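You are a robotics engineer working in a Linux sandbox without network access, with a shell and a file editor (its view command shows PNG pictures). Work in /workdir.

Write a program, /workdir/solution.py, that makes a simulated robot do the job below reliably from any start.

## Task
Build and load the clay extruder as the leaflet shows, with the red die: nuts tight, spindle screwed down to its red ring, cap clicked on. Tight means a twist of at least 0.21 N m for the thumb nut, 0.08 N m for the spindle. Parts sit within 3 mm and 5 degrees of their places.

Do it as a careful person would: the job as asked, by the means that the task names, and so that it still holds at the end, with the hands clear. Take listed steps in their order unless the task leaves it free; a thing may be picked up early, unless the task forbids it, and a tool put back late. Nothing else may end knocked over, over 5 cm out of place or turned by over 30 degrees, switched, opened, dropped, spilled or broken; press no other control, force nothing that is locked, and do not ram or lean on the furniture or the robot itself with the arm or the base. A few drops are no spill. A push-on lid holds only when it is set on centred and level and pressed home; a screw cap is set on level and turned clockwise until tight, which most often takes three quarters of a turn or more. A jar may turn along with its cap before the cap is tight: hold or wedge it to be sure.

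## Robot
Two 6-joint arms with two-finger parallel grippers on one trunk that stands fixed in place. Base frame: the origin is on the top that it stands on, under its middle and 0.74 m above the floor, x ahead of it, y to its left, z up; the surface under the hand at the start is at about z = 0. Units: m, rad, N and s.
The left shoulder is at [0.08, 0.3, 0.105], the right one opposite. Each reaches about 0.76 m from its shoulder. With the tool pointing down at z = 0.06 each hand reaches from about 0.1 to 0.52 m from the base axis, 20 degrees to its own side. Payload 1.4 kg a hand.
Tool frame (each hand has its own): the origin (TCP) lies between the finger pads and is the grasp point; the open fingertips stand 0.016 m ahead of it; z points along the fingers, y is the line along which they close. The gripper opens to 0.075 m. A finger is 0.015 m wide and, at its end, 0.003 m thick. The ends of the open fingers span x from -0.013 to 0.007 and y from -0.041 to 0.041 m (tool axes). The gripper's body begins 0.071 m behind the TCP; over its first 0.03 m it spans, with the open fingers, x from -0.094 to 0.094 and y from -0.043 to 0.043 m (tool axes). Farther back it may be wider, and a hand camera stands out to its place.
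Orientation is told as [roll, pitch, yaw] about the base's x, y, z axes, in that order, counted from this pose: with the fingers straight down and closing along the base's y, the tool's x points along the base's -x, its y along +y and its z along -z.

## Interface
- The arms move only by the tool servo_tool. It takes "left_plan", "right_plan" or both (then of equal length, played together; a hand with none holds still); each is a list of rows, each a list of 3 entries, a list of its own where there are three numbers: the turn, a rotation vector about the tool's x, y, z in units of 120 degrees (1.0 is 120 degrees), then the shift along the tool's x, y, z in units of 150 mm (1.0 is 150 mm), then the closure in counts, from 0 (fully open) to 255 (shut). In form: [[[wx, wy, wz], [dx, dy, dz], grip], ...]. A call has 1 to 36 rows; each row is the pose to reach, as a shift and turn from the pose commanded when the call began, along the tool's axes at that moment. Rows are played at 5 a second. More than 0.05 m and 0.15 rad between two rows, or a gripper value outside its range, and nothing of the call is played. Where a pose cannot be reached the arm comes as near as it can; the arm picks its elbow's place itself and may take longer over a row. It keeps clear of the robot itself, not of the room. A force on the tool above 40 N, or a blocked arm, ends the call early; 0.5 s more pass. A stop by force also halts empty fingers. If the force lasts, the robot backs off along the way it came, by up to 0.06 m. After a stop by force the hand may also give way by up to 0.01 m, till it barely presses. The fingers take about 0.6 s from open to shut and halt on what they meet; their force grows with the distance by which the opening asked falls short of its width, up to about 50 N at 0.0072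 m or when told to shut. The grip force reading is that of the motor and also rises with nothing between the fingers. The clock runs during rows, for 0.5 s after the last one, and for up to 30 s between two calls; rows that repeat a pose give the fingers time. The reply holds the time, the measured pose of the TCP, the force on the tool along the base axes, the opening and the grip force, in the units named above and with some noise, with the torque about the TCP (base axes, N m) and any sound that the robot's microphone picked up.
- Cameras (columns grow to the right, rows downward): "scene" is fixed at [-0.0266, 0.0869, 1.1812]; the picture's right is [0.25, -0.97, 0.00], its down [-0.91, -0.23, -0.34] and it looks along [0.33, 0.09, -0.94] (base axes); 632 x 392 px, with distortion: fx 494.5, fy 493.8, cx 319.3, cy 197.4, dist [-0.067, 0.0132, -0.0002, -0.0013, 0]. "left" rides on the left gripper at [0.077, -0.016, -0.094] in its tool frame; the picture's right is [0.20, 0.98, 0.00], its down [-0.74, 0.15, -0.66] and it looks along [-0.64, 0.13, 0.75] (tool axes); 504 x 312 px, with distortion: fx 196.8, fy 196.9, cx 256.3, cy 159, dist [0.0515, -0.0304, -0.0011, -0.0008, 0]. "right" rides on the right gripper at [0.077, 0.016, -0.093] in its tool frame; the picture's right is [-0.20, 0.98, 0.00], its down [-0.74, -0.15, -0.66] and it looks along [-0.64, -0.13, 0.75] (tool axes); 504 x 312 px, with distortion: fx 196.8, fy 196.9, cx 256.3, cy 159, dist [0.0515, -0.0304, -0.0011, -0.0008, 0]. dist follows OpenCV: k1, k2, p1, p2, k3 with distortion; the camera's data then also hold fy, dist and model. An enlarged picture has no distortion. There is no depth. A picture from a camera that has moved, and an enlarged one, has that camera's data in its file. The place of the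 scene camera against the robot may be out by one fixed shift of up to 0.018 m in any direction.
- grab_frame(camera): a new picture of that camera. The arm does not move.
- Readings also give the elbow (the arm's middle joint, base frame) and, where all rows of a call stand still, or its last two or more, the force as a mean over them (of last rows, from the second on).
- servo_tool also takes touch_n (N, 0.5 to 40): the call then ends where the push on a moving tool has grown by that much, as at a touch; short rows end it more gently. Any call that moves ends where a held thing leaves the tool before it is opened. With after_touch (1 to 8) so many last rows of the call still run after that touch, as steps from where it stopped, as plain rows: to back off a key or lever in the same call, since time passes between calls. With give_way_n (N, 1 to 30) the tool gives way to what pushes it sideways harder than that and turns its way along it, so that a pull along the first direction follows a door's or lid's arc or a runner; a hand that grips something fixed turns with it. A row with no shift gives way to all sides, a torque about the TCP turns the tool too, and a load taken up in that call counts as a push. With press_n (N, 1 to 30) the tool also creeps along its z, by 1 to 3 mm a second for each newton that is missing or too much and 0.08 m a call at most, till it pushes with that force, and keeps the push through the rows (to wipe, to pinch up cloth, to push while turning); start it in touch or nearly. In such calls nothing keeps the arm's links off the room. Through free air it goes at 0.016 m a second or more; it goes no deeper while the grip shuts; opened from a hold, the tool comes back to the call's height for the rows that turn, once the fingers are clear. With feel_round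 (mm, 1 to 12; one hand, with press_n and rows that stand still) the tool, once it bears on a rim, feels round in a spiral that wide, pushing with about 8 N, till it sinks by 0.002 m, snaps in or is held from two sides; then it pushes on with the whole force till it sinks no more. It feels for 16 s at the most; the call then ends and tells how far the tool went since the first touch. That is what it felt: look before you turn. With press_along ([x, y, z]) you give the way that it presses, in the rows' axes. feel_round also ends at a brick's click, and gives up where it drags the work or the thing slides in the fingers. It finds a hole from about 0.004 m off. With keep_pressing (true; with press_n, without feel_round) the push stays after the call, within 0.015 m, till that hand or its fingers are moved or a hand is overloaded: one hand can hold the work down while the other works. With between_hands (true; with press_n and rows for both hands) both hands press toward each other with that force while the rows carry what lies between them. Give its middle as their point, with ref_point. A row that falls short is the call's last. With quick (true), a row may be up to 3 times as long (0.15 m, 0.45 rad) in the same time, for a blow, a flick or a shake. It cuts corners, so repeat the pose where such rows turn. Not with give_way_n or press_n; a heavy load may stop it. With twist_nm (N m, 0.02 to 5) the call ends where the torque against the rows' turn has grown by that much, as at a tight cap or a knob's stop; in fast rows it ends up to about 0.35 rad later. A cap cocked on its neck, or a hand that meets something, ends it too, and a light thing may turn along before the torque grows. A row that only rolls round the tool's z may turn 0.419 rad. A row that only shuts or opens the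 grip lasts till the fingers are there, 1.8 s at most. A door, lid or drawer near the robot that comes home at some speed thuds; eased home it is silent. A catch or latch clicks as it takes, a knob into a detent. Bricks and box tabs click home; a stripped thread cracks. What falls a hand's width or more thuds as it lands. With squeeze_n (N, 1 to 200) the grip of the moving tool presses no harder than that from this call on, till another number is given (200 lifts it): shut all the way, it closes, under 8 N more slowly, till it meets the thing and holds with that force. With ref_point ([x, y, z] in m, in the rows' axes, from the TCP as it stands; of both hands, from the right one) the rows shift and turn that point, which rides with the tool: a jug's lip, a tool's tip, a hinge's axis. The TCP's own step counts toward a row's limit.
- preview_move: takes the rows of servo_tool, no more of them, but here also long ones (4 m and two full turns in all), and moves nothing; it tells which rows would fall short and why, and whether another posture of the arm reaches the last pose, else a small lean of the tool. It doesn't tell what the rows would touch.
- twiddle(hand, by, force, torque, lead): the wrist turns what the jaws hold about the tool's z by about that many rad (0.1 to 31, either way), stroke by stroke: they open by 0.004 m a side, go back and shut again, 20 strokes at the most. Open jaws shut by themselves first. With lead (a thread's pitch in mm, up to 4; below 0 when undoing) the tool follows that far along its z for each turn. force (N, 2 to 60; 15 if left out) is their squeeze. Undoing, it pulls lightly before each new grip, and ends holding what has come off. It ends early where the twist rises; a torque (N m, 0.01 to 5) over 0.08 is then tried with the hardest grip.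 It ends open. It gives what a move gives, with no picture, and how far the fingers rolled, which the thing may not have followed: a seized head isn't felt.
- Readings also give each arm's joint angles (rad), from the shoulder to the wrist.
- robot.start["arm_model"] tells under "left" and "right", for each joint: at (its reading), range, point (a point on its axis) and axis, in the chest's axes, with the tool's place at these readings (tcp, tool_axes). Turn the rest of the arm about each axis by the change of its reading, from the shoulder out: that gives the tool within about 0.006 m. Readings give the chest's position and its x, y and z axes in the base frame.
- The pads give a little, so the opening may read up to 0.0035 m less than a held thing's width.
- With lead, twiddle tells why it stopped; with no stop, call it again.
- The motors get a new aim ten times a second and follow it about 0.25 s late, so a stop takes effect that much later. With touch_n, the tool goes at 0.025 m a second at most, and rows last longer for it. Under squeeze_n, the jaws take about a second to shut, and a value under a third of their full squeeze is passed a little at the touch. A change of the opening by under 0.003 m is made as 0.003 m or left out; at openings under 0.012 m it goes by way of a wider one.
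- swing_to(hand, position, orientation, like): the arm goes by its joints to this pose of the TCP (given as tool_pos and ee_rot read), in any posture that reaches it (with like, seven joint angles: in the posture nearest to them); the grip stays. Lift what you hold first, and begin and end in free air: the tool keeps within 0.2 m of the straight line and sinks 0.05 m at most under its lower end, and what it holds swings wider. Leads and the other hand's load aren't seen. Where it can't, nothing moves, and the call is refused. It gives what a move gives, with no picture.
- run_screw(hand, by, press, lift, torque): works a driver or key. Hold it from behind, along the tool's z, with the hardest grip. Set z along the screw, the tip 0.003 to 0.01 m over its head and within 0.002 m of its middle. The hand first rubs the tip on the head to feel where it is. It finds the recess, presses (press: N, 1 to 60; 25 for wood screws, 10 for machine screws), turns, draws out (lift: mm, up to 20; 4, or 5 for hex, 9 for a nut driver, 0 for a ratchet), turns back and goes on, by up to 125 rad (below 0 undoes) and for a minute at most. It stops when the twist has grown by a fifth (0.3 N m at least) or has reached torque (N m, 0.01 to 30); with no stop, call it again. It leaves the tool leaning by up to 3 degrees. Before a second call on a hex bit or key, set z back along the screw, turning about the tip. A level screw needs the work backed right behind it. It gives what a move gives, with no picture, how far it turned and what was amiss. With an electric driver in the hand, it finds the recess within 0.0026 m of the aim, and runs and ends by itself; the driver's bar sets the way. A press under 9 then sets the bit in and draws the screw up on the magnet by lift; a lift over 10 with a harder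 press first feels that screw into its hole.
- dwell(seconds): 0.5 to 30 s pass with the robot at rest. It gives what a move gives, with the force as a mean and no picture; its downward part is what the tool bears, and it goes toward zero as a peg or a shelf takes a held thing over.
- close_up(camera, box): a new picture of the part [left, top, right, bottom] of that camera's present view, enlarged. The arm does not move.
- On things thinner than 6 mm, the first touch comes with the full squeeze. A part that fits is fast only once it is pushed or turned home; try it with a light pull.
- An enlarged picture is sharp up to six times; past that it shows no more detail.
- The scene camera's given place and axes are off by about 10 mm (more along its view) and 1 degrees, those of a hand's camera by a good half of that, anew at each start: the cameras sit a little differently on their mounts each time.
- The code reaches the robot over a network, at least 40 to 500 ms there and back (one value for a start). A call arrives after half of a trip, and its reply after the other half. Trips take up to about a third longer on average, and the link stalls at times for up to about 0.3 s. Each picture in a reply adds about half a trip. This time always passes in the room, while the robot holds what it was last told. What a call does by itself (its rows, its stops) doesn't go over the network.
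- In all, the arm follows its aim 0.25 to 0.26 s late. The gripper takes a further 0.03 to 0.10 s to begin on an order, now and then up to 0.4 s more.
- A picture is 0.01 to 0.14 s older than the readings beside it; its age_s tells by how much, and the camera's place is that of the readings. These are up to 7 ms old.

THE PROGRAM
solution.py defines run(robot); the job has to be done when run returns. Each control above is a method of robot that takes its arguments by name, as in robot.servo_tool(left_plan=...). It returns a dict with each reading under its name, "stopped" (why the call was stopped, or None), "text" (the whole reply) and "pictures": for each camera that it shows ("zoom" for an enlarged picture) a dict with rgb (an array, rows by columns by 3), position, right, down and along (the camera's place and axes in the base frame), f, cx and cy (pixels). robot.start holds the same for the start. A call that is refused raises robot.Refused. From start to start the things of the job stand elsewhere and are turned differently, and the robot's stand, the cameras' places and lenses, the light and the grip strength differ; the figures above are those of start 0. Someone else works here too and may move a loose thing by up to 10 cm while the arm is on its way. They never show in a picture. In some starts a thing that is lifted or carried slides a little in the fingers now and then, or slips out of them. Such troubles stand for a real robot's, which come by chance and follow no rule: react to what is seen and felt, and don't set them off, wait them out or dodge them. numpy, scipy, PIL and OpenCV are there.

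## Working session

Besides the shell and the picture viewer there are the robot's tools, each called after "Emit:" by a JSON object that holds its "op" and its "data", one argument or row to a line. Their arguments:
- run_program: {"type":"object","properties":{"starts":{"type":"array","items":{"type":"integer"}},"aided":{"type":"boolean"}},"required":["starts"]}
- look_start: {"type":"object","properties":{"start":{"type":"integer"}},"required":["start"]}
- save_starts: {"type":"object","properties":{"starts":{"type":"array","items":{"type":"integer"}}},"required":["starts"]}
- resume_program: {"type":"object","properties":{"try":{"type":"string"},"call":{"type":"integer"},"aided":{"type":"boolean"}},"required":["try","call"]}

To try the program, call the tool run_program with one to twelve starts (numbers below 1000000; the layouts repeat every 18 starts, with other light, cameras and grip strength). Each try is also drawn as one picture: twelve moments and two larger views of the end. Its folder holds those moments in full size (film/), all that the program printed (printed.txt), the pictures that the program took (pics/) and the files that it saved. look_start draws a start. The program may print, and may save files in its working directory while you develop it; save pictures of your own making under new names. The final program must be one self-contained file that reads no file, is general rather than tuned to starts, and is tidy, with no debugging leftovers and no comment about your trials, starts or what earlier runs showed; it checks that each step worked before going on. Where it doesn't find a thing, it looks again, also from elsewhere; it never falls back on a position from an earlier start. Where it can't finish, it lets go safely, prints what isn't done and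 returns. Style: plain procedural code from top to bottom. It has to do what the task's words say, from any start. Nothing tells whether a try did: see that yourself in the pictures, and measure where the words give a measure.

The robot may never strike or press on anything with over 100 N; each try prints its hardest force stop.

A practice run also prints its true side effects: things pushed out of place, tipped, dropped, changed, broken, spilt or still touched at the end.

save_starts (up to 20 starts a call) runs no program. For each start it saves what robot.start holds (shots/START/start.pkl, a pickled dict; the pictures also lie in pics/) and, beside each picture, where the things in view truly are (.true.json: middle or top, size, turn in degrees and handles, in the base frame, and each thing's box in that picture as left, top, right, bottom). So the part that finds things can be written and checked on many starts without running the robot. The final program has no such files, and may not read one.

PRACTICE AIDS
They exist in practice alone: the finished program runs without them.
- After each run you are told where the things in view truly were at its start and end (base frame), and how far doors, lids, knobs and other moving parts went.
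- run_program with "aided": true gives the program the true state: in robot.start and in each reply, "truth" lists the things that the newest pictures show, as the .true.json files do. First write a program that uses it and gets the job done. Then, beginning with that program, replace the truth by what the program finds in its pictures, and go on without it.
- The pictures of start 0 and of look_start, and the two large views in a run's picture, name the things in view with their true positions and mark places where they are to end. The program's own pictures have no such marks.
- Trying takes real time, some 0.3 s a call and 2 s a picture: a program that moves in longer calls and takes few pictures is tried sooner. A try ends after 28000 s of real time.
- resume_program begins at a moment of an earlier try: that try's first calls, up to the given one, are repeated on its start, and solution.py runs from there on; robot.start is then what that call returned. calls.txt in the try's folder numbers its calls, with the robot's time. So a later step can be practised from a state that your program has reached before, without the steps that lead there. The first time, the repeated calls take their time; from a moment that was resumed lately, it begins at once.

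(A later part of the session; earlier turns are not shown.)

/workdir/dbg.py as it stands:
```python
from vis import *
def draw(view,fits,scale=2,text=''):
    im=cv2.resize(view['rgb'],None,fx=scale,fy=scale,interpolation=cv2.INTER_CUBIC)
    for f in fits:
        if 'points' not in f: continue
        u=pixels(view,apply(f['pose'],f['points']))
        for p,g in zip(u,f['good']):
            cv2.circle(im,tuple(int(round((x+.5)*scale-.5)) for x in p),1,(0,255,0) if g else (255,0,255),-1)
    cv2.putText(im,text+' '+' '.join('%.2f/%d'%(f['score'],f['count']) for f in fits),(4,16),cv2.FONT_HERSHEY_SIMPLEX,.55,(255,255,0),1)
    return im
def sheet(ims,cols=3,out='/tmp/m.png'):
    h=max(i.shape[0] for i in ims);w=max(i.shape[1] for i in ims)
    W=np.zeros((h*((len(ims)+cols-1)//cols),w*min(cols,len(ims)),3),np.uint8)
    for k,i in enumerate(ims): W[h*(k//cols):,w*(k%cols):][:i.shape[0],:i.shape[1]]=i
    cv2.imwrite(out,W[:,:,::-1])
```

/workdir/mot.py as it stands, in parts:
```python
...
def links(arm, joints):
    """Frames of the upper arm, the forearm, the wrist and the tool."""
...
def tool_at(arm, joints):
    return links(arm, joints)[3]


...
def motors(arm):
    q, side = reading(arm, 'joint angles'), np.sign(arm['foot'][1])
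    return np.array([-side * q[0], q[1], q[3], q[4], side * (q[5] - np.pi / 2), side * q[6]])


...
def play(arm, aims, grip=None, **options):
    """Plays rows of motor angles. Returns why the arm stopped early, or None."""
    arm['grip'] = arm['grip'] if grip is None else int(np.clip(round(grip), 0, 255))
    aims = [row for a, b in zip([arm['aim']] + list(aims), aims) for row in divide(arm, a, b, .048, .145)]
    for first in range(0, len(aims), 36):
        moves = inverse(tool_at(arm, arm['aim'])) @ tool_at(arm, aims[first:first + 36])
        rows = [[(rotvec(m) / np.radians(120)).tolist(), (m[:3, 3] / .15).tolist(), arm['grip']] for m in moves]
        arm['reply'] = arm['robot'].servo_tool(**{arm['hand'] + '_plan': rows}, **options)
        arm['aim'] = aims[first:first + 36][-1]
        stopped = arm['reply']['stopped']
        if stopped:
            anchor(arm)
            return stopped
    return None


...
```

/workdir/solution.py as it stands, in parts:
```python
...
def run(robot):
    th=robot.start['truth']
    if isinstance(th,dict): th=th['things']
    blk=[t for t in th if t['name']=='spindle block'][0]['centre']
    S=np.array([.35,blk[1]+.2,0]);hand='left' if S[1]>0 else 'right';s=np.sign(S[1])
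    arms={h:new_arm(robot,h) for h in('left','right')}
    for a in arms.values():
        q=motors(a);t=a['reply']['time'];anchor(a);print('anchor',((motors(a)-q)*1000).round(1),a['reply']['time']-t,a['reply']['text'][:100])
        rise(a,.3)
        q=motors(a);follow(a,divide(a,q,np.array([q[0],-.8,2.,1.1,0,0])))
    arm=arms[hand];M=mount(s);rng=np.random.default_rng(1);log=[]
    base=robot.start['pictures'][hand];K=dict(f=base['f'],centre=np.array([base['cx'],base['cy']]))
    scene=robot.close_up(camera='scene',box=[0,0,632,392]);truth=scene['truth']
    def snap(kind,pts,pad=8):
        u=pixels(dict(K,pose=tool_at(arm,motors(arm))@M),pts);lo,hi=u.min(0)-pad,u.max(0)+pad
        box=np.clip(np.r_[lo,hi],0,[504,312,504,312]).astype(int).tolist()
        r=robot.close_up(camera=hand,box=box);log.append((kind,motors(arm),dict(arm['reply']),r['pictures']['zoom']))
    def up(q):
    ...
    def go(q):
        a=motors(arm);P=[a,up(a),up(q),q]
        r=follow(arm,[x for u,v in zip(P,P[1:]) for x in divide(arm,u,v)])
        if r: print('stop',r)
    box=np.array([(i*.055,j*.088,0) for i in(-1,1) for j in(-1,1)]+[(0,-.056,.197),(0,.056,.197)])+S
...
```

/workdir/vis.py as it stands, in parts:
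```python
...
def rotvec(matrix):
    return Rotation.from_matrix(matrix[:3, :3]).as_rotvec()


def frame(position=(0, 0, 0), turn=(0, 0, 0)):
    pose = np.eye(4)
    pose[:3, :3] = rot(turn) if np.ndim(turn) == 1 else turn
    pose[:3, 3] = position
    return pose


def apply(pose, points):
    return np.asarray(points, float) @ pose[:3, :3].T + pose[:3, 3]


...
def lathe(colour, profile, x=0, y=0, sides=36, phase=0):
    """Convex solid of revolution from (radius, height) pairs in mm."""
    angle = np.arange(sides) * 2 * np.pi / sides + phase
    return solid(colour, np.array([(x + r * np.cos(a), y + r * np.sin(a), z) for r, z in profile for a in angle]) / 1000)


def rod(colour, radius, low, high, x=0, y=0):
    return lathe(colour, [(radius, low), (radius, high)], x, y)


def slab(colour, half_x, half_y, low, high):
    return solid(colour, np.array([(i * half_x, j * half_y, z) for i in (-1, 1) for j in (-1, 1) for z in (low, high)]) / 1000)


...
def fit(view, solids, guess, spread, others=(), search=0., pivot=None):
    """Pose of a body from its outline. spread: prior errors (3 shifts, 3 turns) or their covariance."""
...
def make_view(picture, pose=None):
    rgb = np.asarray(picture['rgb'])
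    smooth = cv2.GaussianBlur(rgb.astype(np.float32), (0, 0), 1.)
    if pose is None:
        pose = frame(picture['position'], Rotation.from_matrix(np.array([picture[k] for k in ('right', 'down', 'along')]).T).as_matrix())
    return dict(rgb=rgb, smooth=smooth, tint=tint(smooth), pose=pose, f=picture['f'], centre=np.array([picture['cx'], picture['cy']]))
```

Emit:
{"op": "run_program", "data": {
  "starts": [2],
  "aided": true
}}

```text
start 2: the program crashed; ended at 15 s after 9 calls; force stops 0; side effects: none; picture: runs/012_start2/film.png
truly, at the start (base frame, m): strap die middle [0.124, 0.472, 0.008], turned 78.0 degrees; extruder barrel middle [0.462, 0.355, 0.043], turned -130.0 degrees; clay slug middle [0.481, 0.197, 0.015], turned 161.0 degrees; clay slug middle [0.421, 0.54, 0.015], turned 60.0 degrees; piston middle [0.39, 0.443, 0.018], turned 134.0 degrees; crosshead middle [0.2, 0.082, 0.007], turned -30.0 degrees; wing handle middle [0.195, 0.252, 0.009], turned 11.0 degrees; thumb nut middle [0.401, -0.053, 0.008], turned -60.0 degrees; thumb nut middle [0.498, 0.135, 0.008], turned 173.0 degrees; spindle middle [0.47, 0.032, 0.013], turned 49.0 degrees; lock cap middle [0.349, -0.047, 0.009], turned 28.0 degrees; coil die middle [0.265, 0.61, 0.008], turned -70.0 degrees; long ware board middle [0.48, -0.2, 0.006], turned -88.0 degrees; star die middle [0.255, 0.43, 0.008], turned -70.0 degrees; bagged clay middle [0.45, 0.85, 0.043], turned -94.0 degrees; spindle block middle [0.425, 0.1, 0.017], turned -90.0 degrees
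truly, at the end (base frame, m): strap die middle [0.124, 0.472, 0.008], turned 78.0 degrees; extruder barrel middle [0.462, 0.355, 0.043], turned -130.0 degrees; clay slug middle [0.481, 0.197, 0.015], turned 161.0 degrees; clay slug middle [0.421, 0.54, 0.015], turned 60.0 degrees; piston middle [0.39, 0.443, 0.018], turned 134.0 degrees; crosshead middle [0.2, 0.082, 0.007], turned -30.0 degrees; wing handle middle [0.195, 0.252, 0.009], turned 11.0 degrees; thumb nut middle [0.401, -0.053, 0.008], turned -60.0 degrees; thumb nut middle [0.498, 0.135, 0.008], turned 173.0 degrees; spindle middle [0.47, 0.032, 0.013], turned 49.0 degrees; lock cap middle [0.349, -0.047, 0.009], turned 28.0 degrees; long ware board middle [0.48, -0.2, 0.006], turned -88.0 degrees; star die middle [0.255, 0.43, 0.008], turned -70.0 degrees; coil die middle [0.265, 0.61, 0.008], turned -70.0 degrees
anchor [0. 0. 0. 0. 0. 0.] 0.8 time: 0.8
left_tool_pos: [0.188, 0.6236, 0.1133]
left_ee_rot: [0.009, -0.023, 0.021]
left_wrist_forc
None
anchor [0. 0. 0. 0. 0. 0.] 7.4 time: 7.4
left_tool_pos: [0.1447, 0.4636, 0.2418]
left_ee_rot: [0.024, -0.841, 1.068]
left_wrist_for
None
137
Traceback (most recent call last):
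  File "solution.py", line 50, in run
    go(q);snap('stand',box)
          ~~~~^^^^^^^^^^^^^
  File "solution.py", line 30, in snap
    r=robot.close_up(camera=hand,box=box);log.append((kind,motors(arm),dict(arm['reply']),r['pictures']['zoom']))
Refused: the box must be [left, top, right, bottom]
```

```bash
cd /workdir; cut -c1-260 runs/012_start2/calls.txt
```

```text
1 0.8 s swing_to
2 3.4 s servo_tool
3 6.5 s servo_tool
4 7.4 s swing_to
5 9.7 s servo_tool
6 11.8 s servo_tool
7 12.2 s close_up
8 14.8 s servo_tool
```

View /workdir/runs/012_start2/film.png

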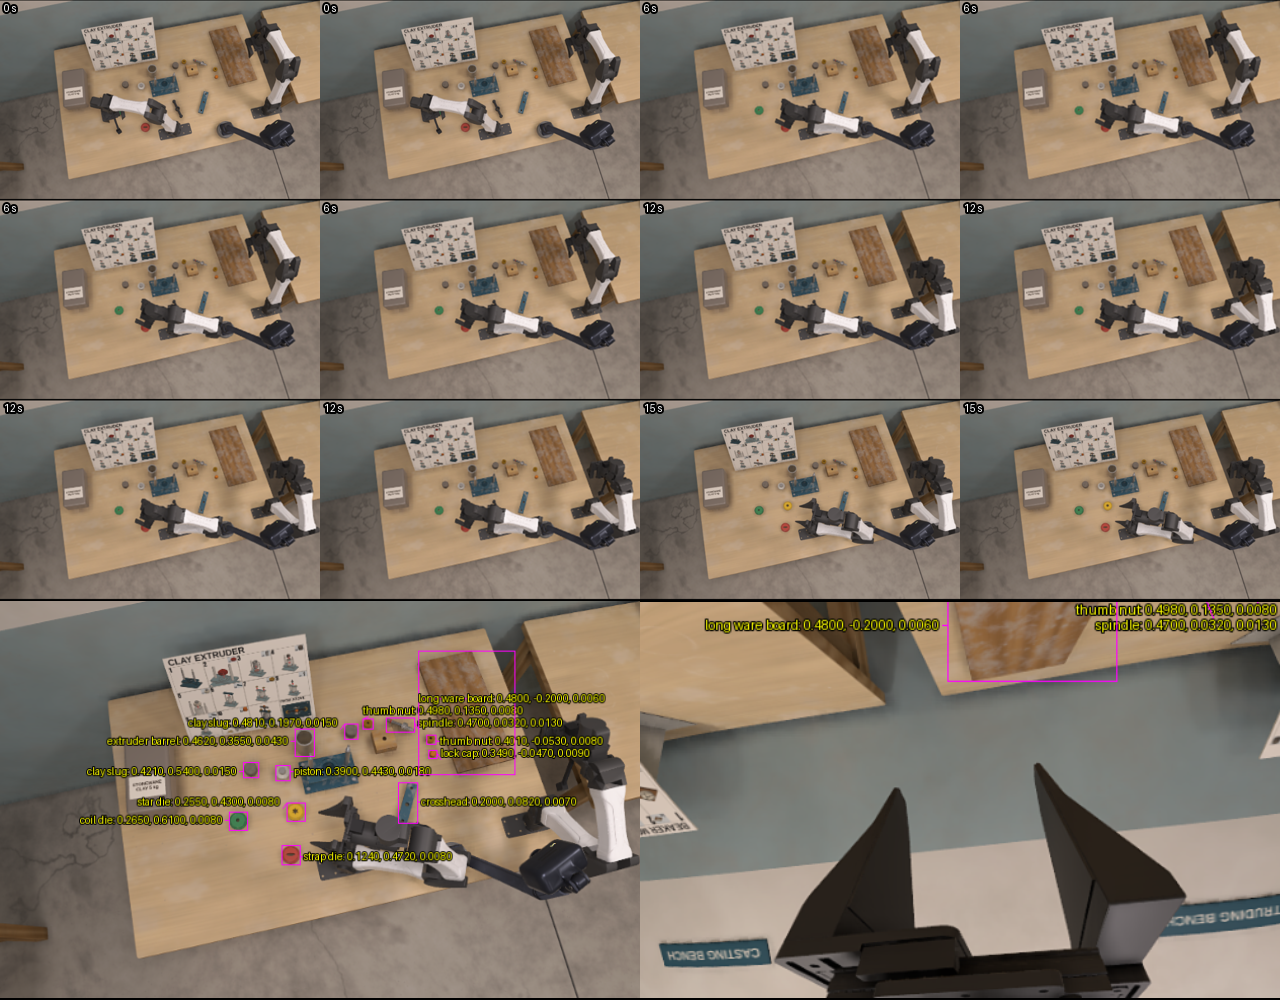

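```bash
cd /workdir; python3 - <<'E'
s=open('solution.py').read()
s=s.replace("        if r: print('stop',r)","        if r or abs(motors(arm)-q).max()>.03: print('stop',r,np.round(P,2),motors(arm),arm['reply']['text'],arm['reply'].keys())")
open('solution.py','w').write(s)
E
```

```text
(no output)
```

Emit:
{"op": "run_program", "data": {
  "starts": [2],
  "aided": true
}}

```text
start 2: the program crashed; ended at 15 s after 9 calls; force stops 0; side effects: none; picture: runs/013_start2/film.png
truly, at the start (base frame, m): strap die middle [0.124, 0.472, 0.008], turned 78.0 degrees; extruder barrel middle [0.462, 0.355, 0.043], turned -130.0 degrees; clay slug middle [0.481, 0.197, 0.015], turned 161.0 degrees; clay slug middle [0.421, 0.54, 0.015], turned 60.0 degrees; piston middle [0.39, 0.443, 0.018], turned 134.0 degrees; crosshead middle [0.2, 0.082, 0.007], turned -30.0 degrees; wing handle middle [0.195, 0.252, 0.009], turned 11.0 degrees; thumb nut middle [0.401, -0.053, 0.008], turned -60.0 degrees; thumb nut middle [0.498, 0.135, 0.008], turned 173.0 degrees; spindle middle [0.47, 0.032, 0.013], turned 49.0 degrees; lock cap middle [0.349, -0.047, 0.009], turned 28.0 degrees; coil die middle [0.265, 0.61, 0.008], turned -70.0 degrees; long ware board middle [0.48, -0.2, 0.006], turned -88.0 degrees; star die middle [0.255, 0.43, 0.008], turned -70.0 degrees; bagged clay middle [0.45, 0.85, 0.043], turned -94.0 degrees; spindle block middle [0.425, 0.1, 0.017], turned -90.0 degrees
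truly, at the end (base frame, m): strap die middle [0.124, 0.472, 0.008], turned 78.0 degrees; extruder barrel middle [0.462, 0.355, 0.043], turned -130.0 degrees; clay slug middle [0.481, 0.197, 0.015], turned 161.0 degrees; clay slug middle [0.421, 0.54, 0.015], turned 60.0 degrees; piston middle [0.39, 0.443, 0.018], turned 134.0 degrees; crosshead middle [0.2, 0.082, 0.007], turned -30.0 degrees; wing handle middle [0.195, 0.252, 0.009], turned 11.0 degrees; thumb nut middle [0.401, -0.053, 0.008], turned -60.0 degrees; thumb nut middle [0.498, 0.135, 0.008], turned 173.0 degrees; spindle middle [0.47, 0.032, 0.013], turned 49.0 degrees; lock cap middle [0.349, -0.047, 0.009], turned 28.0 degrees; long ware board middle [0.48, -0.2, 0.006], turned -88.0 degrees; star die middle [0.255, 0.43, 0.008], turned -70.0 degrees; coil die middle [0.265, 0.61, 0.008], turned -70.0 degrees
ime: 7.4
left_tool_pos: [0.1447, 0.4636, 0.2418]
left_ee_rot: [0.024, -0.841, 1.068]
left_wrist_for
None
137
stop None [[ 1.08 -0.81  2.    1.11  0.02 -0.  ]
 [ 1.08 -1.26  1.82  1.11  0.02 -0.  ]
 [-1.29 -0.22  1.52  1.38  0.85  1.61]
 [-1.29  0.08  1.64  1.38  0.85  1.61]] [ 1.072      -1.206       1.84        1.105       0.00720367 -0.03      ] time: 14.8
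left_tool_pos: [0.1056, 0.3888, 0.3484]
left_ee_rot: [0.175, -1.4, 0.902]
left_wrist_force: [0.8, -0.5, -1.1]
left_torque: [0.02, 0.04, -0.06]
left_finger_gap: 0.0749
left_grip_force: 0.0
left_joint angles: [-1.072, -1.206, 0.0, 1.84, 1.105, 1.578, -0.03]
left_elbow: [-0.0481, 0.1009, 0.1991]
left hand out of reach, approached as far as the arm can: row 6 (row 6: the arm would meet the robot's body; short by 0.027 m and 0.105 rad)
right_tool_pos: [0.2443, -0.3001, 0.2403]
right_ee_rot: [-0.002, -0.838, 0.002]
right_wrist_force: [0.2, 0.1, 0.0]
right_torque: [-0.04, -0.01, -0.02]
right_finger_gap: 0.0749
right_grip_force: 0.1
right_joint angles: [0.0, -0.806, 0.0, 1.998, 1.112, 1.571, -0.002]
right_elbow: [-0.1111, -0.2999, 0.2877]
left joints allow a turn about the tool's z of: [0.0, -1.92]
chest position: [-0.0, 0.0001, 0.1051]
chest axes: [[1.0, 0.0, 0.0], [0.0, 1.0, 0.0], [0.0, 0.0, 1.0]] dict_keys(['stopped', 'text', 'time', 'left_tool_pos', 'left_ee_rot', 'left_wrist_force', 'left_torque', 'left_finger_gap', 'left_grip_force', 'left_joint angles', 'left_elbow', 'left hand out of reach, approached as far as the arm can', 'right_tool_pos', 'right_ee_rot', 'right_wrist_force', 'right_torque', 'right_finger_gap', 'right_grip_force', 'right_joint angles', 'right_elbow', "left joints allow a turn about the tool's z of", 'chest position', 'chest axes', 'truth', 'pictures'])
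Traceback (most recent call last):
  File "solution.py", line 50, in run
    go(q);snap('stand',box)
          ~~~~^^^^^^^^^^^^^
  File "solution.py", line 30, in snap
    r=robot.close_up(camera=hand,box=box);log.append((kind,motors(arm),dict(arm['reply']),r['pictures']['zoom']))
Refused: the box must be [left, top, right, bottom]
```

```bash
cd /workdir; python3 - <<'E'
s=open('mot.py').read()
s=s.replace("""        stopped = arm['reply']['stopped']
""","""        stopped = arm['reply']['stopped'] or ('out of reach' if 'out of reach' in arm['reply']['text'] else None)
""")
open('mot.py','w').write(s)
s=open('solution.py').read()
s=s.replace("print('stop',r,np.round(P,2),motors(arm),arm['reply']['text'],arm['reply'].keys())","print('stop',r,np.round(q,2),motors(arm).round(2))")
s=s.replace("np.array([q[0],-.8,2.,1.1,0,0])","np.array([0,-.6,1.7,1.1,0,0])").replace(";print('anchor',((motors(a)-q)*1000).round(1),a['reply']['time']-t,a['reply']['text'][:100])","")
s=s.replace("        r=robot.close_up(camera=hand,box=box)","        if min(box[2]-box[0],box[3]-box[1])<10: return\n        r=robot.close_up(camera=hand,box=box)")
open('solution.py','w').write(s)
E
```

```text
(no output)
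```

Emit:
{"op": "run_program", "data": {
  "starts": [2,9,12,7],
  "aided": true
}}

```text
start 2: the program ran to its end; ended at 323 s after 120 calls; force stops 0; side effects: none; picture: runs/014_start2/film.png
truly, at the start (base frame, m): strap die middle [0.124, 0.472, 0.008], turned 78.0 degrees; extruder barrel middle [0.462, 0.355, 0.043], turned -130.0 degrees; clay slug middle [0.481, 0.197, 0.015], turned 161.0 degrees; clay slug middle [0.421, 0.54, 0.015], turned 60.0 degrees; piston middle [0.39, 0.443, 0.018], turned 134.0 degrees; crosshead middle [0.2, 0.082, 0.007], turned -30.0 degrees; wing handle middle [0.195, 0.252, 0.009], turned 11.0 degrees; thumb nut middle [0.401, -0.053, 0.008], turned -60.0 degrees; thumb nut middle [0.498, 0.135, 0.008], turned 173.0 degrees; spindle middle [0.47, 0.032, 0.013], turned 49.0 degrees; lock cap middle [0.349, -0.047, 0.009], turned 28.0 degrees; coil die middle [0.265, 0.61, 0.008], turned -70.0 degrees; long ware board middle [0.48, -0.2, 0.006], turned -88.0 degrees; star die middle [0.255, 0.43, 0.008], turned -70.0 degrees; bagged clay middle [0.45, 0.85, 0.043], turned -94.0 degrees; spindle block middle [0.425, 0.1, 0.017], turned -90.0 degrees
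truly, at the end (base frame, m): strap die middle [0.124, 0.472, 0.008], turned 78.0 degrees; extruder barrel middle [0.462, 0.355, 0.043], turned -130.0 degrees; clay slug middle [0.481, 0.197, 0.015], turned 161.0 degrees; clay slug middle [0.421, 0.54, 0.015], turned 60.0 degrees; piston middle [0.39, 0.443, 0.018], turned 134.0 degrees; crosshead middle [0.2, 0.082, 0.007], turned -30.0 degrees; wing handle middle [0.195, 0.252, 0.009], turned 11.0 degrees; thumb nut middle [0.401, -0.053, 0.008], turned -60.0 degrees; thumb nut middle [0.498, 0.135, 0.008], turned 173.0 degrees; spindle middle [0.47, 0.032, 0.013], turned 49.0 degrees; lock cap middle [0.349, -0.047, 0.009], turned 28.0 degrees; spindle block middle [0.425, 0.1, 0.017], turned -90.0 degrees; star die middle [0.255, 0.43, 0.008], turned -70.0 degrees; long ware board middle [0.48, -0.2, 0.006], turned -88.0 degrees
None
None
137
stop None [ 0.75 -0.02  1.17  1.33 -0.76  1.56] [ 0.74 -0.04  1.19  1.3  -0.77  1.56]
stop None [-0.39 -0.76  1.95  1.35  0.07  0.1 ] [-0.36 -0.75  1.96  1.36  0.03  0.08]
322.2

start 9: the program ran to its end; ended at 292 s after 115 calls; force stops 0; side effects: none; picture: runs/014_start9/film.png
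truly, at the start (base frame, m): strap die middle [0.128, -0.181, 0.008], turned -101.0 degrees; extruder barrel middle [0.46, -0.029, 0.043], turned -121.0 degrees; clay slug middle [0.387, -0.328, 0.015], turned -174.0 degrees; clay slug middle [0.483, -0.123, 0.015], turned 48.0 degrees; piston middle [0.492, 0.104, 0.018], turned 69.0 degrees; crosshead middle [0.243, -0.415, 0.007], turned -177.0 degrees; wing handle middle [0.25, -0.334, 0.009], turned -173.0 degrees; thumb nut middle [0.306, -0.519, 0.008], turned 103.0 degrees; thumb nut middle [0.194, -0.527, 0.008], turned -15.0 degrees; spindle middle [0.535, -0.468, 0.012], turned 82.0 degrees; lock cap middle [0.462, -0.245, 0.009], turned 155.0 degrees; bagged clay middle [0.45, 0.35, 0.043], turned -94.0 degrees; coil die middle [0.265, 0.11, 0.008], turned -70.0 degrees; spindle block middle [0.425, -0.4, 0.017], turned -90.0 degrees; leaflet middle [0.649, 0.008, 0.133], turned -88.0 degrees; long ware board middle [0.48, -0.7, 0.006], turned -88.0 degrees
truly, at the end (base frame, m): strap die middle [0.128, -0.181, 0.008], turned -101.0 degrees; extruder barrel middle [0.46, -0.029, 0.043], turned -121.0 degrees; clay slug middle [0.387, -0.328, 0.015], turned -174.0 degrees; clay slug middle [0.483, -0.123, 0.015], turned 48.0 degrees; piston middle [0.492, 0.104, 0.018], turned 69.0 degrees; crosshead middle [0.243, -0.415, 0.007], turned -177.0 degrees; wing handle middle [0.25, -0.334, 0.009], turned -173.0 degrees; thumb nut middle [0.306, -0.519, 0.008], turned 103.0 degrees; spindle middle [0.535, -0.468, 0.012], turned 82.0 degrees; lock cap middle [0.462, -0.245, 0.009], turned 155.0 degrees; star die middle [0.255, -0.07, 0.008], turned -70.0 degrees; coil die middle [0.265, 0.11, 0.008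], turned -70.0 degrees; bagged clay middle [0.45, 0.35, 0.043], turned -94.0 degrees; spindle block middle [0.425, -0.4, 0.017], turned -90.0 degrees
None
None
157
291.6

start 12: the program ran to its end; ended at 312 s after 119 calls; force stops 0; side effects: none; picture: runs/014_start12/film.png
truly, at the start (base frame, m): strap die middle [0.483, -0.017, 0.008], turned 48.0 degrees; extruder barrel middle [0.484, -0.222, 0.043], turned 3.0 degrees; clay slug middle [0.147, -0.166, 0.015], turned -173.0 degrees; clay slug middle [0.378, 0.034, 0.015], turned -164.0 degrees; piston middle [0.458, 0.12, 0.018], turned 149.0 degrees; crosshead middle [0.319, -0.527, 0.007], turned 155.0 degrees; wing handle middle [0.175, 0.039, 0.009], turned 176.0 degrees; thumb nut middle [0.316, -0.358, 0.008], turned 152.0 degrees; thumb nut middle [0.171, -0.427, 0.008], turned 63.0 degrees; spindle middle [0.201, -0.301, 0.012], turned -112.0 degrees; lock cap middle [0.222, -0.43, 0.009], turned 137.0 degrees; bagged clay middle [0.45, 0.35, 0.043], turned -94.0 degrees; coil die middle [0.265, 0.11, 0.008], turned -70.0 degrees; spindle block middle [0.425, -0.4, 0.017], turned -90.0 degrees; long ware board middle [0.48, -0.7, 0.006], turned -88.0 degrees; leaflet middle [0.656, -0.023, 0.133], turned -92.0 degrees
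truly, at the end (base frame, m): strap die middle [0.483, -0.017, 0.008], turned 48.0 degrees; extruder barrel middle [0.484, -0.222, 0.043], turned 3.0 degrees; clay slug middle [0.147, -0.166, 0.015], turned -173.0 degrees; clay slug middle [0.378, 0.034, 0.015], turned -164.0 degrees; piston middle [0.458, 0.12, 0.018], turned 149.0 degrees; crosshead middle [0.319, -0.527, 0.007], turned 155.0 degrees; wing handle middle [0.175, 0.039, 0.009], turned 176.0 degrees; thumb nut middle [0.316, -0.358, 0.008], turned 152.0 degrees; thumb nut middle [0.171, -0.427, 0.008], turned 63.0 degrees; spindle middle [0.201, -0.301, 0.012], turned -112.0 degrees; lock cap middle [0.222, -0.43, 0.009], turned 137.0 degrees; star die middle [0.255, -0.07, 0.008], turned -70.0 degrees; coil die middle [0.265, 0.11, 0.008], turned -70.0 degrees; bagged clay middle [0.45, 0.35, 0.043], turned -94.0 degrees; spindle block middle [0.425, -0.4, 0.017], turned -90.0 degrees
None
None
157
stop None [-0.5   0.13  1.    1.42  0.86 -1.54] [-0.5   0.12  1.03  1.4   0.83 -1.56]
stop None [0.54 0.91 0.56 1.38 0.35 0.86] [0.54 0.94 0.48 1.41 0.34 0.84]
stop out of reach [-0.86 -0.45  2.21  1.2  -0.17 -0.75] [-0.73 -1.12  1.96  1.2  -0.27 -0.8 ]
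stop out of reach [-1.01 -0.58  2.29  1.15  0.36  0.9 ] [-0.94 -1.4   1.91  1.16  0.18  0.39]
stop out of reach [ 0.02 -0.58  1.84  1.49 -0.05 -0.13] [-0.94 -1.4   1.9   1.16  0.18  0.39]
stop None [-0.05 -0.76  1.95  1.36  0.06  0.09] [-0.02 -0.76  1.95  1.35  0.03  0.06]
311.7

start 7: the program ran to its end; ended at 370 s after 125 calls; force stops 0; side effects: none; picture: runs/014_start7/film.png
truly, at the start (base frame, m): strap die middle [0.232, 0.298, 0.008], turned -24.0 degrees; extruder barrel middle [0.149, 0.429, 0.043], turned 46.0 degrees; clay slug middle [0.473, 0.282, 0.015], turned -59.0 degrees; clay slug middle [0.362, 0.603, 0.015], turned -4.0 degrees; piston middle [0.463, 0.561, 0.018], turned 74.0 degrees; crosshead middle [0.158, 0.078, 0.007], turned -6.0 degrees; wing handle middle [0.207, 0.179, 0.009], turned -36.0 degrees; thumb nut middle [0.464, 0.361, 0.008], turned 102.0 degrees; thumb nut middle [0.311, 0.169, 0.008], turned 78.0 degrees; spindle middle [0.524, 0.174, 0.013], turned 5.0 degrees; lock cap middle [0.274, 0.073, 0.009], turned 115.0 degrees; long ware board middle [0.48, -0.2, 0.006], turned -88.0 degrees; star die middle [0.255, 0.43, 0.008], turned -70.0 degrees; spindle block middle [0.425, 0.1, 0.017], turned -90.0 degrees; leaflet middle [0.636, 0.525, 0.133], turned -89.0 degrees; coil die middle [0.265, 0.61, 0.008], turned -70.0 degrees
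truly, at the end (base frame, m): strap die middle [0.232, 0.298, 0.008], turned -24.0 degrees; extruder barrel middle [0.149, 0.429, 0.043], turned 46.0 degrees; clay slug middle [0.473, 0.282, 0.015], turned -59.0 degrees; clay slug middle [0.362, 0.603, 0.015], turned -4.0 degrees; piston middle [0.463, 0.561, 0.018], turned 74.0 degrees; crosshead middle [0.158, 0.078, 0.007], turned -6.0 degrees; wing handle middle [0.207, 0.179, 0.009], turned -36.0 degrees; thumb nut middle [0.464, 0.361, 0.008], turned 102.0 degrees; thumb nut middle [0.311, 0.169, 0.008], turned 78.0 degrees; spindle middle [0.524, 0.174, 0.013], turned 5.0 degrees; lock cap middle [0.274, 0.073, 0.009], turned 115.0 degrees; spindle block middle [0.425, 0.1, 0.017], turned -90.0 degrees; star die middle [0.255, 0.43, 0.008], turned -70.0 degrees; long ware board middle [0.48, -0.2, 0.006], turned -88.0 degrees
None
None
137
stop out of reach [ 0.96 -0.49  2.14  1.3  -0.15 -0.65] [ 0.94 -1.48  1.64  1.28 -0.15 -0.64]
stop None [ 0.57  0.92  0.53  1.48 -0.13 -0.55] [ 0.57  0.92  0.55  1.42 -0.11 -0.53]
stop None [-0.27  0.91  0.55  1.45 -0.09 -0.38] [-0.27  0.88  0.57  1.41 -0.08 -0.37]
368.6
```

```bash
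cd /workdir; cat > parts.py <<'E'
from vis import *
D=dict(
 stand=dict(py=56,top=197,sh=167,Tx=37.8,Ty=71.8,Tz=51,Uz=40.4,Bx=54.8,By=87.8,Bz=6.2,Hx=42.1,Hy=74.6,Hz=12.3,pr=7.4,sr=3.9,hr=6.6),
 die=dict(r=28,h=10,c=1,rb=22.5,hb=16,cb=1.5),
 barrel=dict(r=28.5,h=85,ri=23.5),
 slug=dict(r=21,h=30,c=3),
 piston=dict(r=22.5,h=18,rk=11,hk=36,c=1.5),
 crosshead=dict(x=73,y=16,h=14,px=56,rh=4.7,rc=6.5),
 nut=dict(r=15,lo=6,h=16,rb=9,rh=4.2),
 cap=dict(r=11,h=17,c=2.5),
 handle=dict(r=14,h=18,kx=52,kr=10,kl=0,kh=18,c=2,ay=6,al=3,ah=15),
 spindle=dict(r=6,r0=14,r1=18,c0=58,c1=72,rc=14,rs=6,s1=91,rp=4,top=101),
 block=dict(x=35,h=34,rh=6.5))
def decal(colour,r,z,x=0,y=0,sides=36,phase=0): return lathe(colour,[(r,z-.1),(r,z+.05)],x,y,sides,phase)
def stand(g):
    S=[slab('blue',g['Bx'],g['By'],0,g['Bz']),slab('blue',g['Tx'],g['Ty'],g['Uz'],g['Tz'])]
    for s in (-1,1):
        S+=[rod('blue',11,g['Bz'],g['Uz'],0,s*g['py']),rod('mirror',g['pr'],g['Tz'],g['sh'],0,s*g['py']),decal('steel',g['pr'],g['sh'],0,s*g['py']),lathe('steel',[(g['sr'],g['sh']),(g['sr'],g['top']-1.5),(g['sr']-1.2,g['top'])],0,s*g['py'])]
        S+=[decal('steel',g['hr'],g['Hz'],t*g['Hx'],s*g['Hy'],6,np.pi/6) for t in (-1,1)]
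    return S
def die(g,col='red'): return [lathe(col,[(g['r'],0),(g['r'],g['h']-g['c']),(g['r']-g['c'],g['h'])]),lathe(col,[(g['rb'],g['h']),(g['rb'],g['hb']-g['cb']),(g['rb']-g['cb'],g['hb'])])]
def barrel(g): return [rod('table',g['r'],0,g['h']-.1),decal('steel',g['r'],g['h']),decal('hole',g['ri'],g['h']+.05)]
def slug(g): return [lathe('clay',[(g['r']-g['c'],0),(g['r'],g['c']),(g['r'],g['h']-g['c']),(g['r']-g['c'],g['h'])])]
def piston(g): return [rod('white',g['r'],0,g['h']),lathe('steel',[(g['rk'],g['h']),(g['rk'],g['hk']-g['c']),(g['rk']-g['c'],g['hk'])])]
def crosshead(g): return [slab('blue',g['x'],g['y'],0,g['h'])]
def nut(g): return [rod('brass',g['rb'],0,g['lo']),rod('brass',g['r'],g['lo'],g['h']),decal('hole',g['rh'],g['h'])]
def cap(g): return [lathe('orange',[(g['r'],0),(g['r'],g['h']-g['c']),(g['r']-g['c'],g['h'])])]
def handle(g): return [rod('black',g['r'],0,g['h']),slab('black',g['kx'],g['ay'],g['al'],g['ah'])]+[lathe('black',[(g['kr']-g['c'],g['kl']),(g['kr'],g['kl']+g['c']),(g['kr'],g['kh']-g['c']),(g['kr']-g['c'],g['kh'])],s*g['kx']) for s in(-1,1)]
def spindle(g): return [lathe('steel',[(g['r']-1.5,0),(g['r'],1.5),(g['r'],g['r0'])]),rod('red',g['r']+.1,g['r0'],g['r1']),rod('steel',g['r'],g['r1'],g['c0']),rod('steel',g['rc'],g['c0'],g['c1']),rod('steel',g['rs'],g['c1'],g['s1']),lathe('steel',[(g['rp'],g['s1']),(g['rp'],g['top']-1),(g['rp']-1,g['top'])])]
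def mount(s):
    M=np.eye(4);M[:3]=[[0.2032,-0.7384,-0.643,0.077],[0.9791,0.1539,0.1328,-0.016],[0.0009,-0.6566,0.7542,-0.093]]
    M[:3,:3]=Rotation.from_matrix(M[:3,:3]).as_matrix()
    if s<0: M=np.diag([1.,-1,1,1])@M@np.diag([-1.,1,1,1])
    return M
NAME={'strap die':'die','extruder barrel':'barrel','clay slug':'slug','piston':'piston','crosshead':'crosshead','wing handle':'handle','thumb nut':'nut','spindle':'spindle','lock cap':'cap'}
E
cat > /tmp/c1.py <<'E'
import sys;sys.path.insert(0,'/workdir')
from geo import *;from mot import *;from parts import *
import pickle
np.set_printoptions(precision=2,suppress=True,linewidth=170)
S=stand(D['stand']);out={}
for s in (2,7,9,12):
    L=pickle.load(open(f'runs/014_start{s}/log.pkl','rb'));sd=np.sign(L['S'][1]);arm=dict(foot=np.array([.06,.3*sd,.105]))
    O=[];ims=[]
    for kind,q,r,z in L['log']:
        if kind!='stand': continue
        v=make_view(z,tool_at(arm,q)@mount(sd))
        f=fit(v,S,frame(L['S']),[.01,.01,.01,.06,.06,.06],search=.04)
        for k in range(2): f=fit(v,S,f['pose'],[.01,.01,.01,.06,.06,.06],search=.006)
        O.append((q,v['pose'],f));ims.append(draw(v,[f],.75))
    print(s,np.array([o[2]['score'] for o in O]));out[s]=O
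    if s==7: sheet(ims[:20],5)
pickle.dump(out,open('/tmp/O.pkl','wb'))
E
python3 /tmp/c1.py
```

```text
2 [0.73 0.81 0.7  0.91 0.89 0.69 0.76 0.87 0.85 0.82 0.4  0.75 0.79 0.83 0.8  0.71 0.86 0.8  0.88 0.73 0.9  0.84 0.76 0.77]
7 [0.74 0.85 0.67 0.85 0.86 0.68 0.77 0.21 0.83 0.83 0.52 0.66 0.8  0.78 0.82 0.63 0.88 0.83 0.85 0.71 0.74 0.81 0.73 0.73]
9 [0.76 0.82 0.74 0.8  0.76 0.74 0.79 0.73 0.89 0.75 0.75 0.81 0.8  0.89 0.79 0.79 0.66 0.83 0.91 0.77 0.91 0.69 0.89 0.79]
12 [0.72 0.82 0.76 0.91 0.88 0.79 0.82 0.83 0.88 0.73 0.82 0.88 0.83 0.85 0.82 0.82 0.84 0.78 0.9  0.81 0.93 0.77 0.91 0.8 ]
```

View /tmp/m.png

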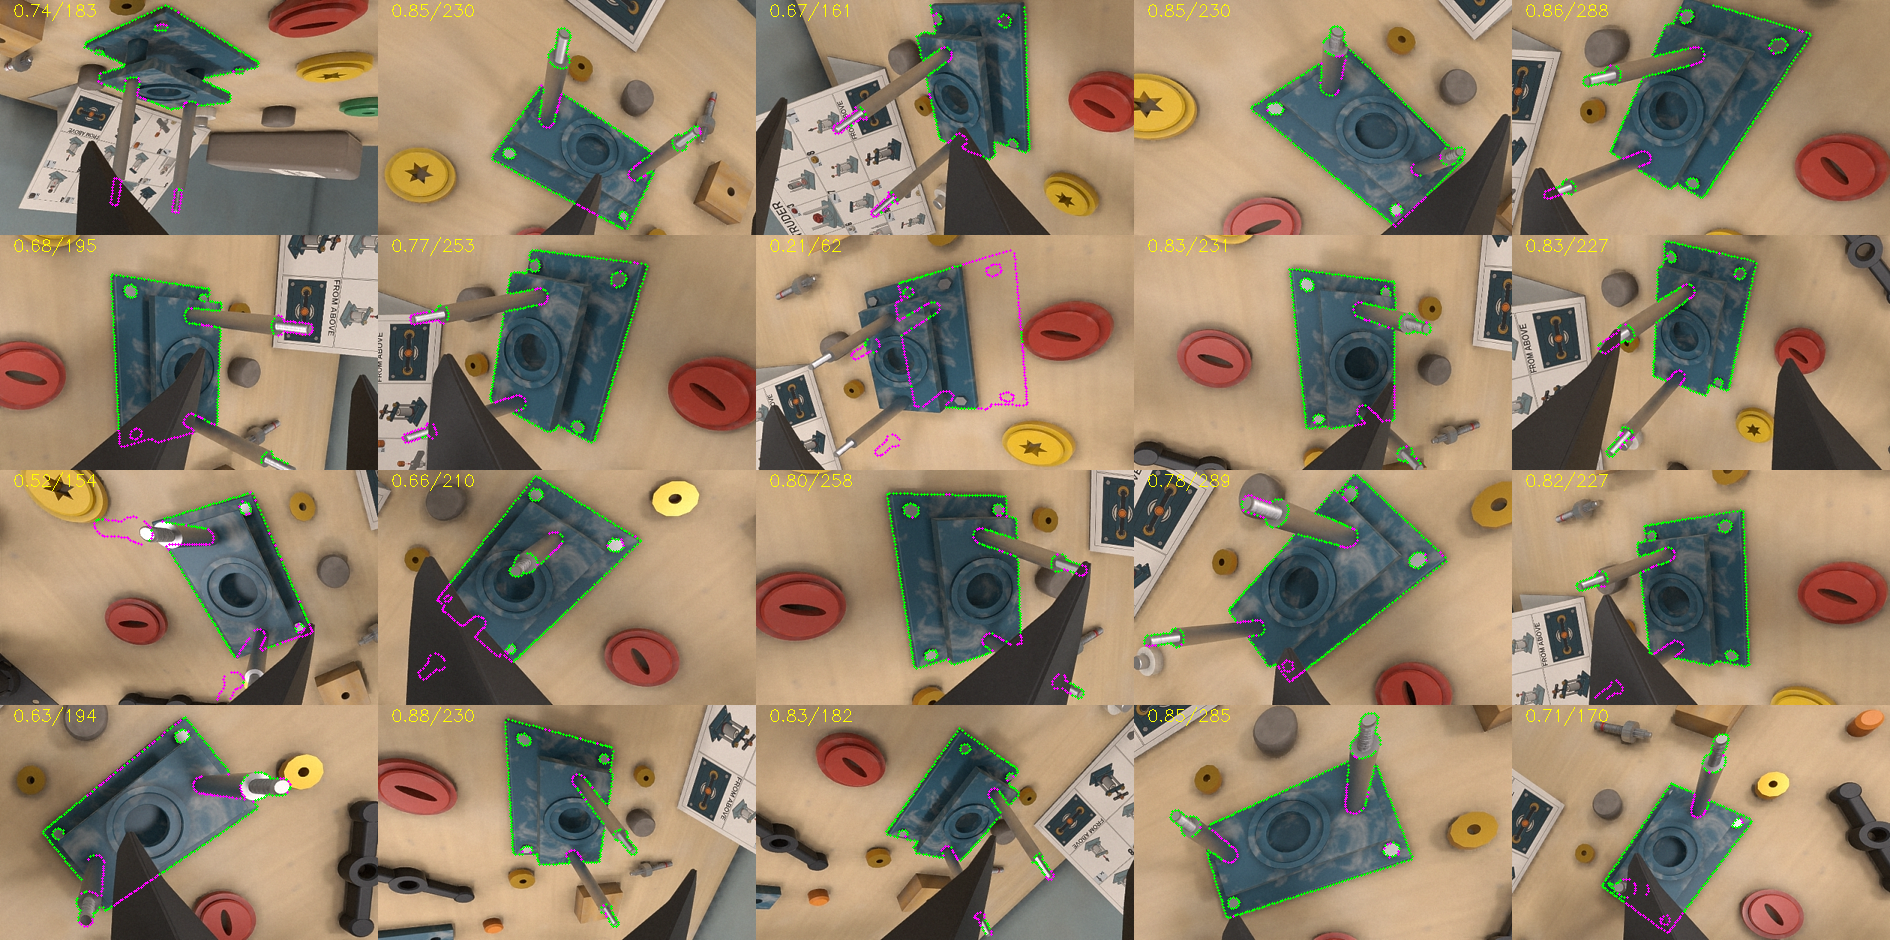

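```bash
cd /workdir; cat > /tmp/c2.py <<'E'
import sys;sys.path.insert(0,'/workdir')
from geo import *;from mot import *;from parts import *
import pickle
from scipy.optimize import least_squares
np.set_printoptions(precision=2,suppress=True,linewidth=190)
S=stand(D['stand']);PIV=np.vstack([s['points'] for s in S]).mean(0)
def grav(arm,q):
    u,f,w,t=links(arm,q);rad=np.stack([np.cos(q[...,0]),np.sin(q[...,0]),0*q[...,0]],-1)
    com=t[...,:3,3]-.11*t[...,:3,2]-.04*t[...,:3,0]
    r=lambda a,b:((a-b)*rad).sum(-1)
    P=[x[...,:3,3] for x in(u,f,w)]
    side=np.cross(com-(P[2]-.074*w[...,:3,2]),[0,0,-1.]);side=(side*w[...,:3,0]).sum(-1)
    return np.stack([1.2*r(P[1],P[0])+.9*r(P[2],P[0])+.9*r(com,P[0]),.9*r(P[2],P[1])+.9*r(com,P[1]),.9*r(com,P[2]),.7*side],-1)*9.8
def true(arm,q,x):
    d=np.zeros(q.shape)+x[:6];d[...,1:5]+=grav(arm,q)*x[6:10]
    return q+d
def cam(arm,q,x): return tool_at(arm,true(arm,q,x))@mount(np.sign(arm['foot'][1]))@frame(x[10:13],x[13:16])
def resid(arm,O,x):
    T=frame([x[16],x[17],x[19]],[0,0,x[18]]);R=[]
    C=cam(arm,np.array([o[0] for o in O]),x)
    for (q,C0,f),c in zip(O,C):
        P=C0@inverse(c)@T;g=f['pose']
        R.append(np.r_[apply(P,PIV)*(1+0)-apply(g,PIV)-x[20]*(apply(g,PIV)-C0[:3,3]),rotvec(P@inverse(g))])
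    return np.array(R)
def solve(arm,O,sd,x0):
    W=[np.linalg.cholesky(inverse(inverse(o[2]['weight'])*1.5+np.diag(np.square([.0003]*3+[.0015]*3)))).T for o in O]
    F=lambda y:np.r_[np.concatenate([w@r for w,r in zip(W,resid(arm,O,x0+y*sd))]),y]
    r=least_squares(F,np.zeros(len(sd)),loss='soft_l1',f_scale=2,diff_step=1e-4,x_scale=1)
    return x0+r.x*sd,r,np.sqrt(np.diag(inverse(r.jac.T@r.jac)))*sd
if __name__=='__main__':
  out=pickle.load(open('/tmp/O.pkl','rb'));X={}
  for s,O in out.items():
    O=[o for o in O if o[2]['score']>.6];y=.3 if s in(2,7) else -.2;arm=dict(foot=np.array([.06,.3*np.sign(y),.105]))
    x0=np.zeros(21);x0[16:18]=.35,y
    for name,g,sc in(('rigid',1e-9,1e-9),('grav',.01,1e-9),('grav+scale',.01,.05)):
        sd=np.r_[1e-9,[.04]*4,1e-9,[g]*4,[.012]*3,[.04]*3,.03,.03,.06,1e-9,sc]
        x,r,e=solve(arm,O,sd,x0);R=resid(arm,O,x)
        print(s,name,'cost %.0f'%r.cost,'off',x[1:5]*1e3,'g',x[6:10]*1e3,'cam',x[10:16]*1e3,'S',x[16:]*1e3,'rms',np.median(abs(R),0)*1.48e3)
        if name=='grav': X[s]=x
    print('   sd',e*1e3)
  pickle.dump(X,open('/tmp/X.pkl','wb'))
E
python3 /tmp/c2.py
```

```text
2 rigid cost 232 off [  4.49 -18.42 -13.14  12.65] g [ 0. -0.  0.  0.] cam [ -3.69   4.63 -12.65   8.26  -0.27   5.93] S [367.86 302.89   7.86  -0.     0.  ] rms [1.31 1.09 1.45 3.75 8.04 5.3 ]
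2 grav cost 190 off [ -0.03 -22.78 -11.99  11.31] g [ 2.45  1.49 -0.03  5.97] cam [ -3.4    5.11 -12.98   9.28  -1.14   6.9 ] S [366.85 302.61   6.56  -0.    -0.  ] rms [1.3  1.14 1.3  4.61 8.87 7.1 ]
2 grav+scale cost 189 off [  2.09 -28.74 -10.7   11.32] g [2.31 2.07 0.19 6.38] cam [ -3.43   4.88 -13.18   9.31  -1.09   6.92] S [367.36 302.6    6.56   0.     2.4 ] rms [1.29 1.17 1.28 4.56 8.77 7.08]
   sd [0.   2.38 7.01 2.76 0.82 0.   0.34 0.96 1.3  4.57 0.3  0.5  0.57 1.02 0.7  0.88 0.63 0.23 1.43 0.   1.93]
7 rigid cost 166 off [-2.03  0.97 64.53 11.67] g [-0. -0. -0. -0.] cam [ -9.68  -1.14  -7.91  12.25  30.25 -19.54] S [349.38 300.64   8.43   0.     0.  ] rms [0.79 1.23 1.45 4.27 5.02 3.95]
7 grav cost 125 off [-7.91 18.82 58.06 11.17] g [ 2.14 -2.87  6.67  0.36] cam [ -9.4   -0.67  -8.46  12.5   29.37 -18.77] S [348.32 300.51   7.4   -0.     0.  ] rms [0.51 0.99 1.25 3.67 6.22 4.18]
7 grav+scale cost 124 off [-6.06 13.69 58.94 11.1 ] g [ 2.01 -2.3   6.71  0.33] cam [ -9.4   -0.85  -8.74  12.48  29.34 -18.76] S [348.75 300.46   7.34   0.     2.42] rms [0.57 0.98 1.18 3.75 5.99 4.16]
   sd [0.   2.22 6.6  2.3  0.61 0.   0.34 0.98 1.34 3.96 0.27 0.48 0.57 0.92 0.67 0.85 0.6  0.21 1.27 0.   1.93]
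9 rigid cost 182 off [  0.47   4.2   60.16 -22.88] g [-0.  0.  0. -0.] cam [ 3.87  3.67  8.02  2.64 -7.28 12.83] S [ 346.93 -201.31   -0.42   -0.     -0.  ] rms [0.8  0.88 1.64 2.98 7.64 2.55]
9 grav cost 165 off [ -0.29  -2.16  56.28 -23.32] g [ 0.8   1.45  5.01 -7.14] cam [ 4.05  3.57  8.23  2.4  -7.56 12.59] S [ 347.4 -201.4   -0.6   -0.     0. ] rms [0.64 1.04 1.26 3.28 6.82 3.21]
9 grav+scale cost 161 off [  2.2   -8.69  57.05 -23.68] g [ 0.6   2.18  5.26 -6.01] cam [ 4.03  3.49  7.47  2.53 -7.62 12.6 ] S [ 347.84 -201.27   -0.77    0.      4.32] rms [0.67 0.9  1.27 3.33 6.52 3.15]
   sd [0.   1.9  5.47 1.94 0.66 0.   0.28 0.72 1.05 3.85 0.24 0.39 0.58 0.85 0.65 0.85 0.5  0.21 1.24 0.   1.59]
12 rigid cost 170 off [-10.62  10.51   7.34  36.22] g [-0. -0. -0. -0.] cam [-3.41 -3.66 -5.69 -6.9  -0.89 -1.59] S [ 354.96 -194.16   16.7    -0.     -0.  ] rms [0.77 0.99 1.65 5.15 8.99 3.4 ]
12 grav cost 137 off [-14.5    2.98   4.94  37.03] g [1.7  2.13 4.28 1.21] cam [-3.46 -3.39 -5.8  -6.36 -0.56 -2.57] S [ 354.45 -194.15   18.1     0.      0.  ] rms [0.68 0.75 0.77 5.87 8.75 3.56]
12 grav+scale cost 135 off [-12.15  -2.84   5.92  36.73] g [1.48 2.68 4.67 2.41] cam [-3.49 -3.54 -6.25 -6.26 -0.6  -2.45] S [ 354.9  -194.03   17.88    0.      3.2 ] rms [0.6  0.72 0.86 5.68 8.64 3.44]
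   sd [0.   1.84 5.21 1.99 0.67 0.   0.27 0.67 1.19 3.89 0.26 0.38 0.51 0.84 0.65 0.78 0.48 0.21 1.24 0.   1.45]
```

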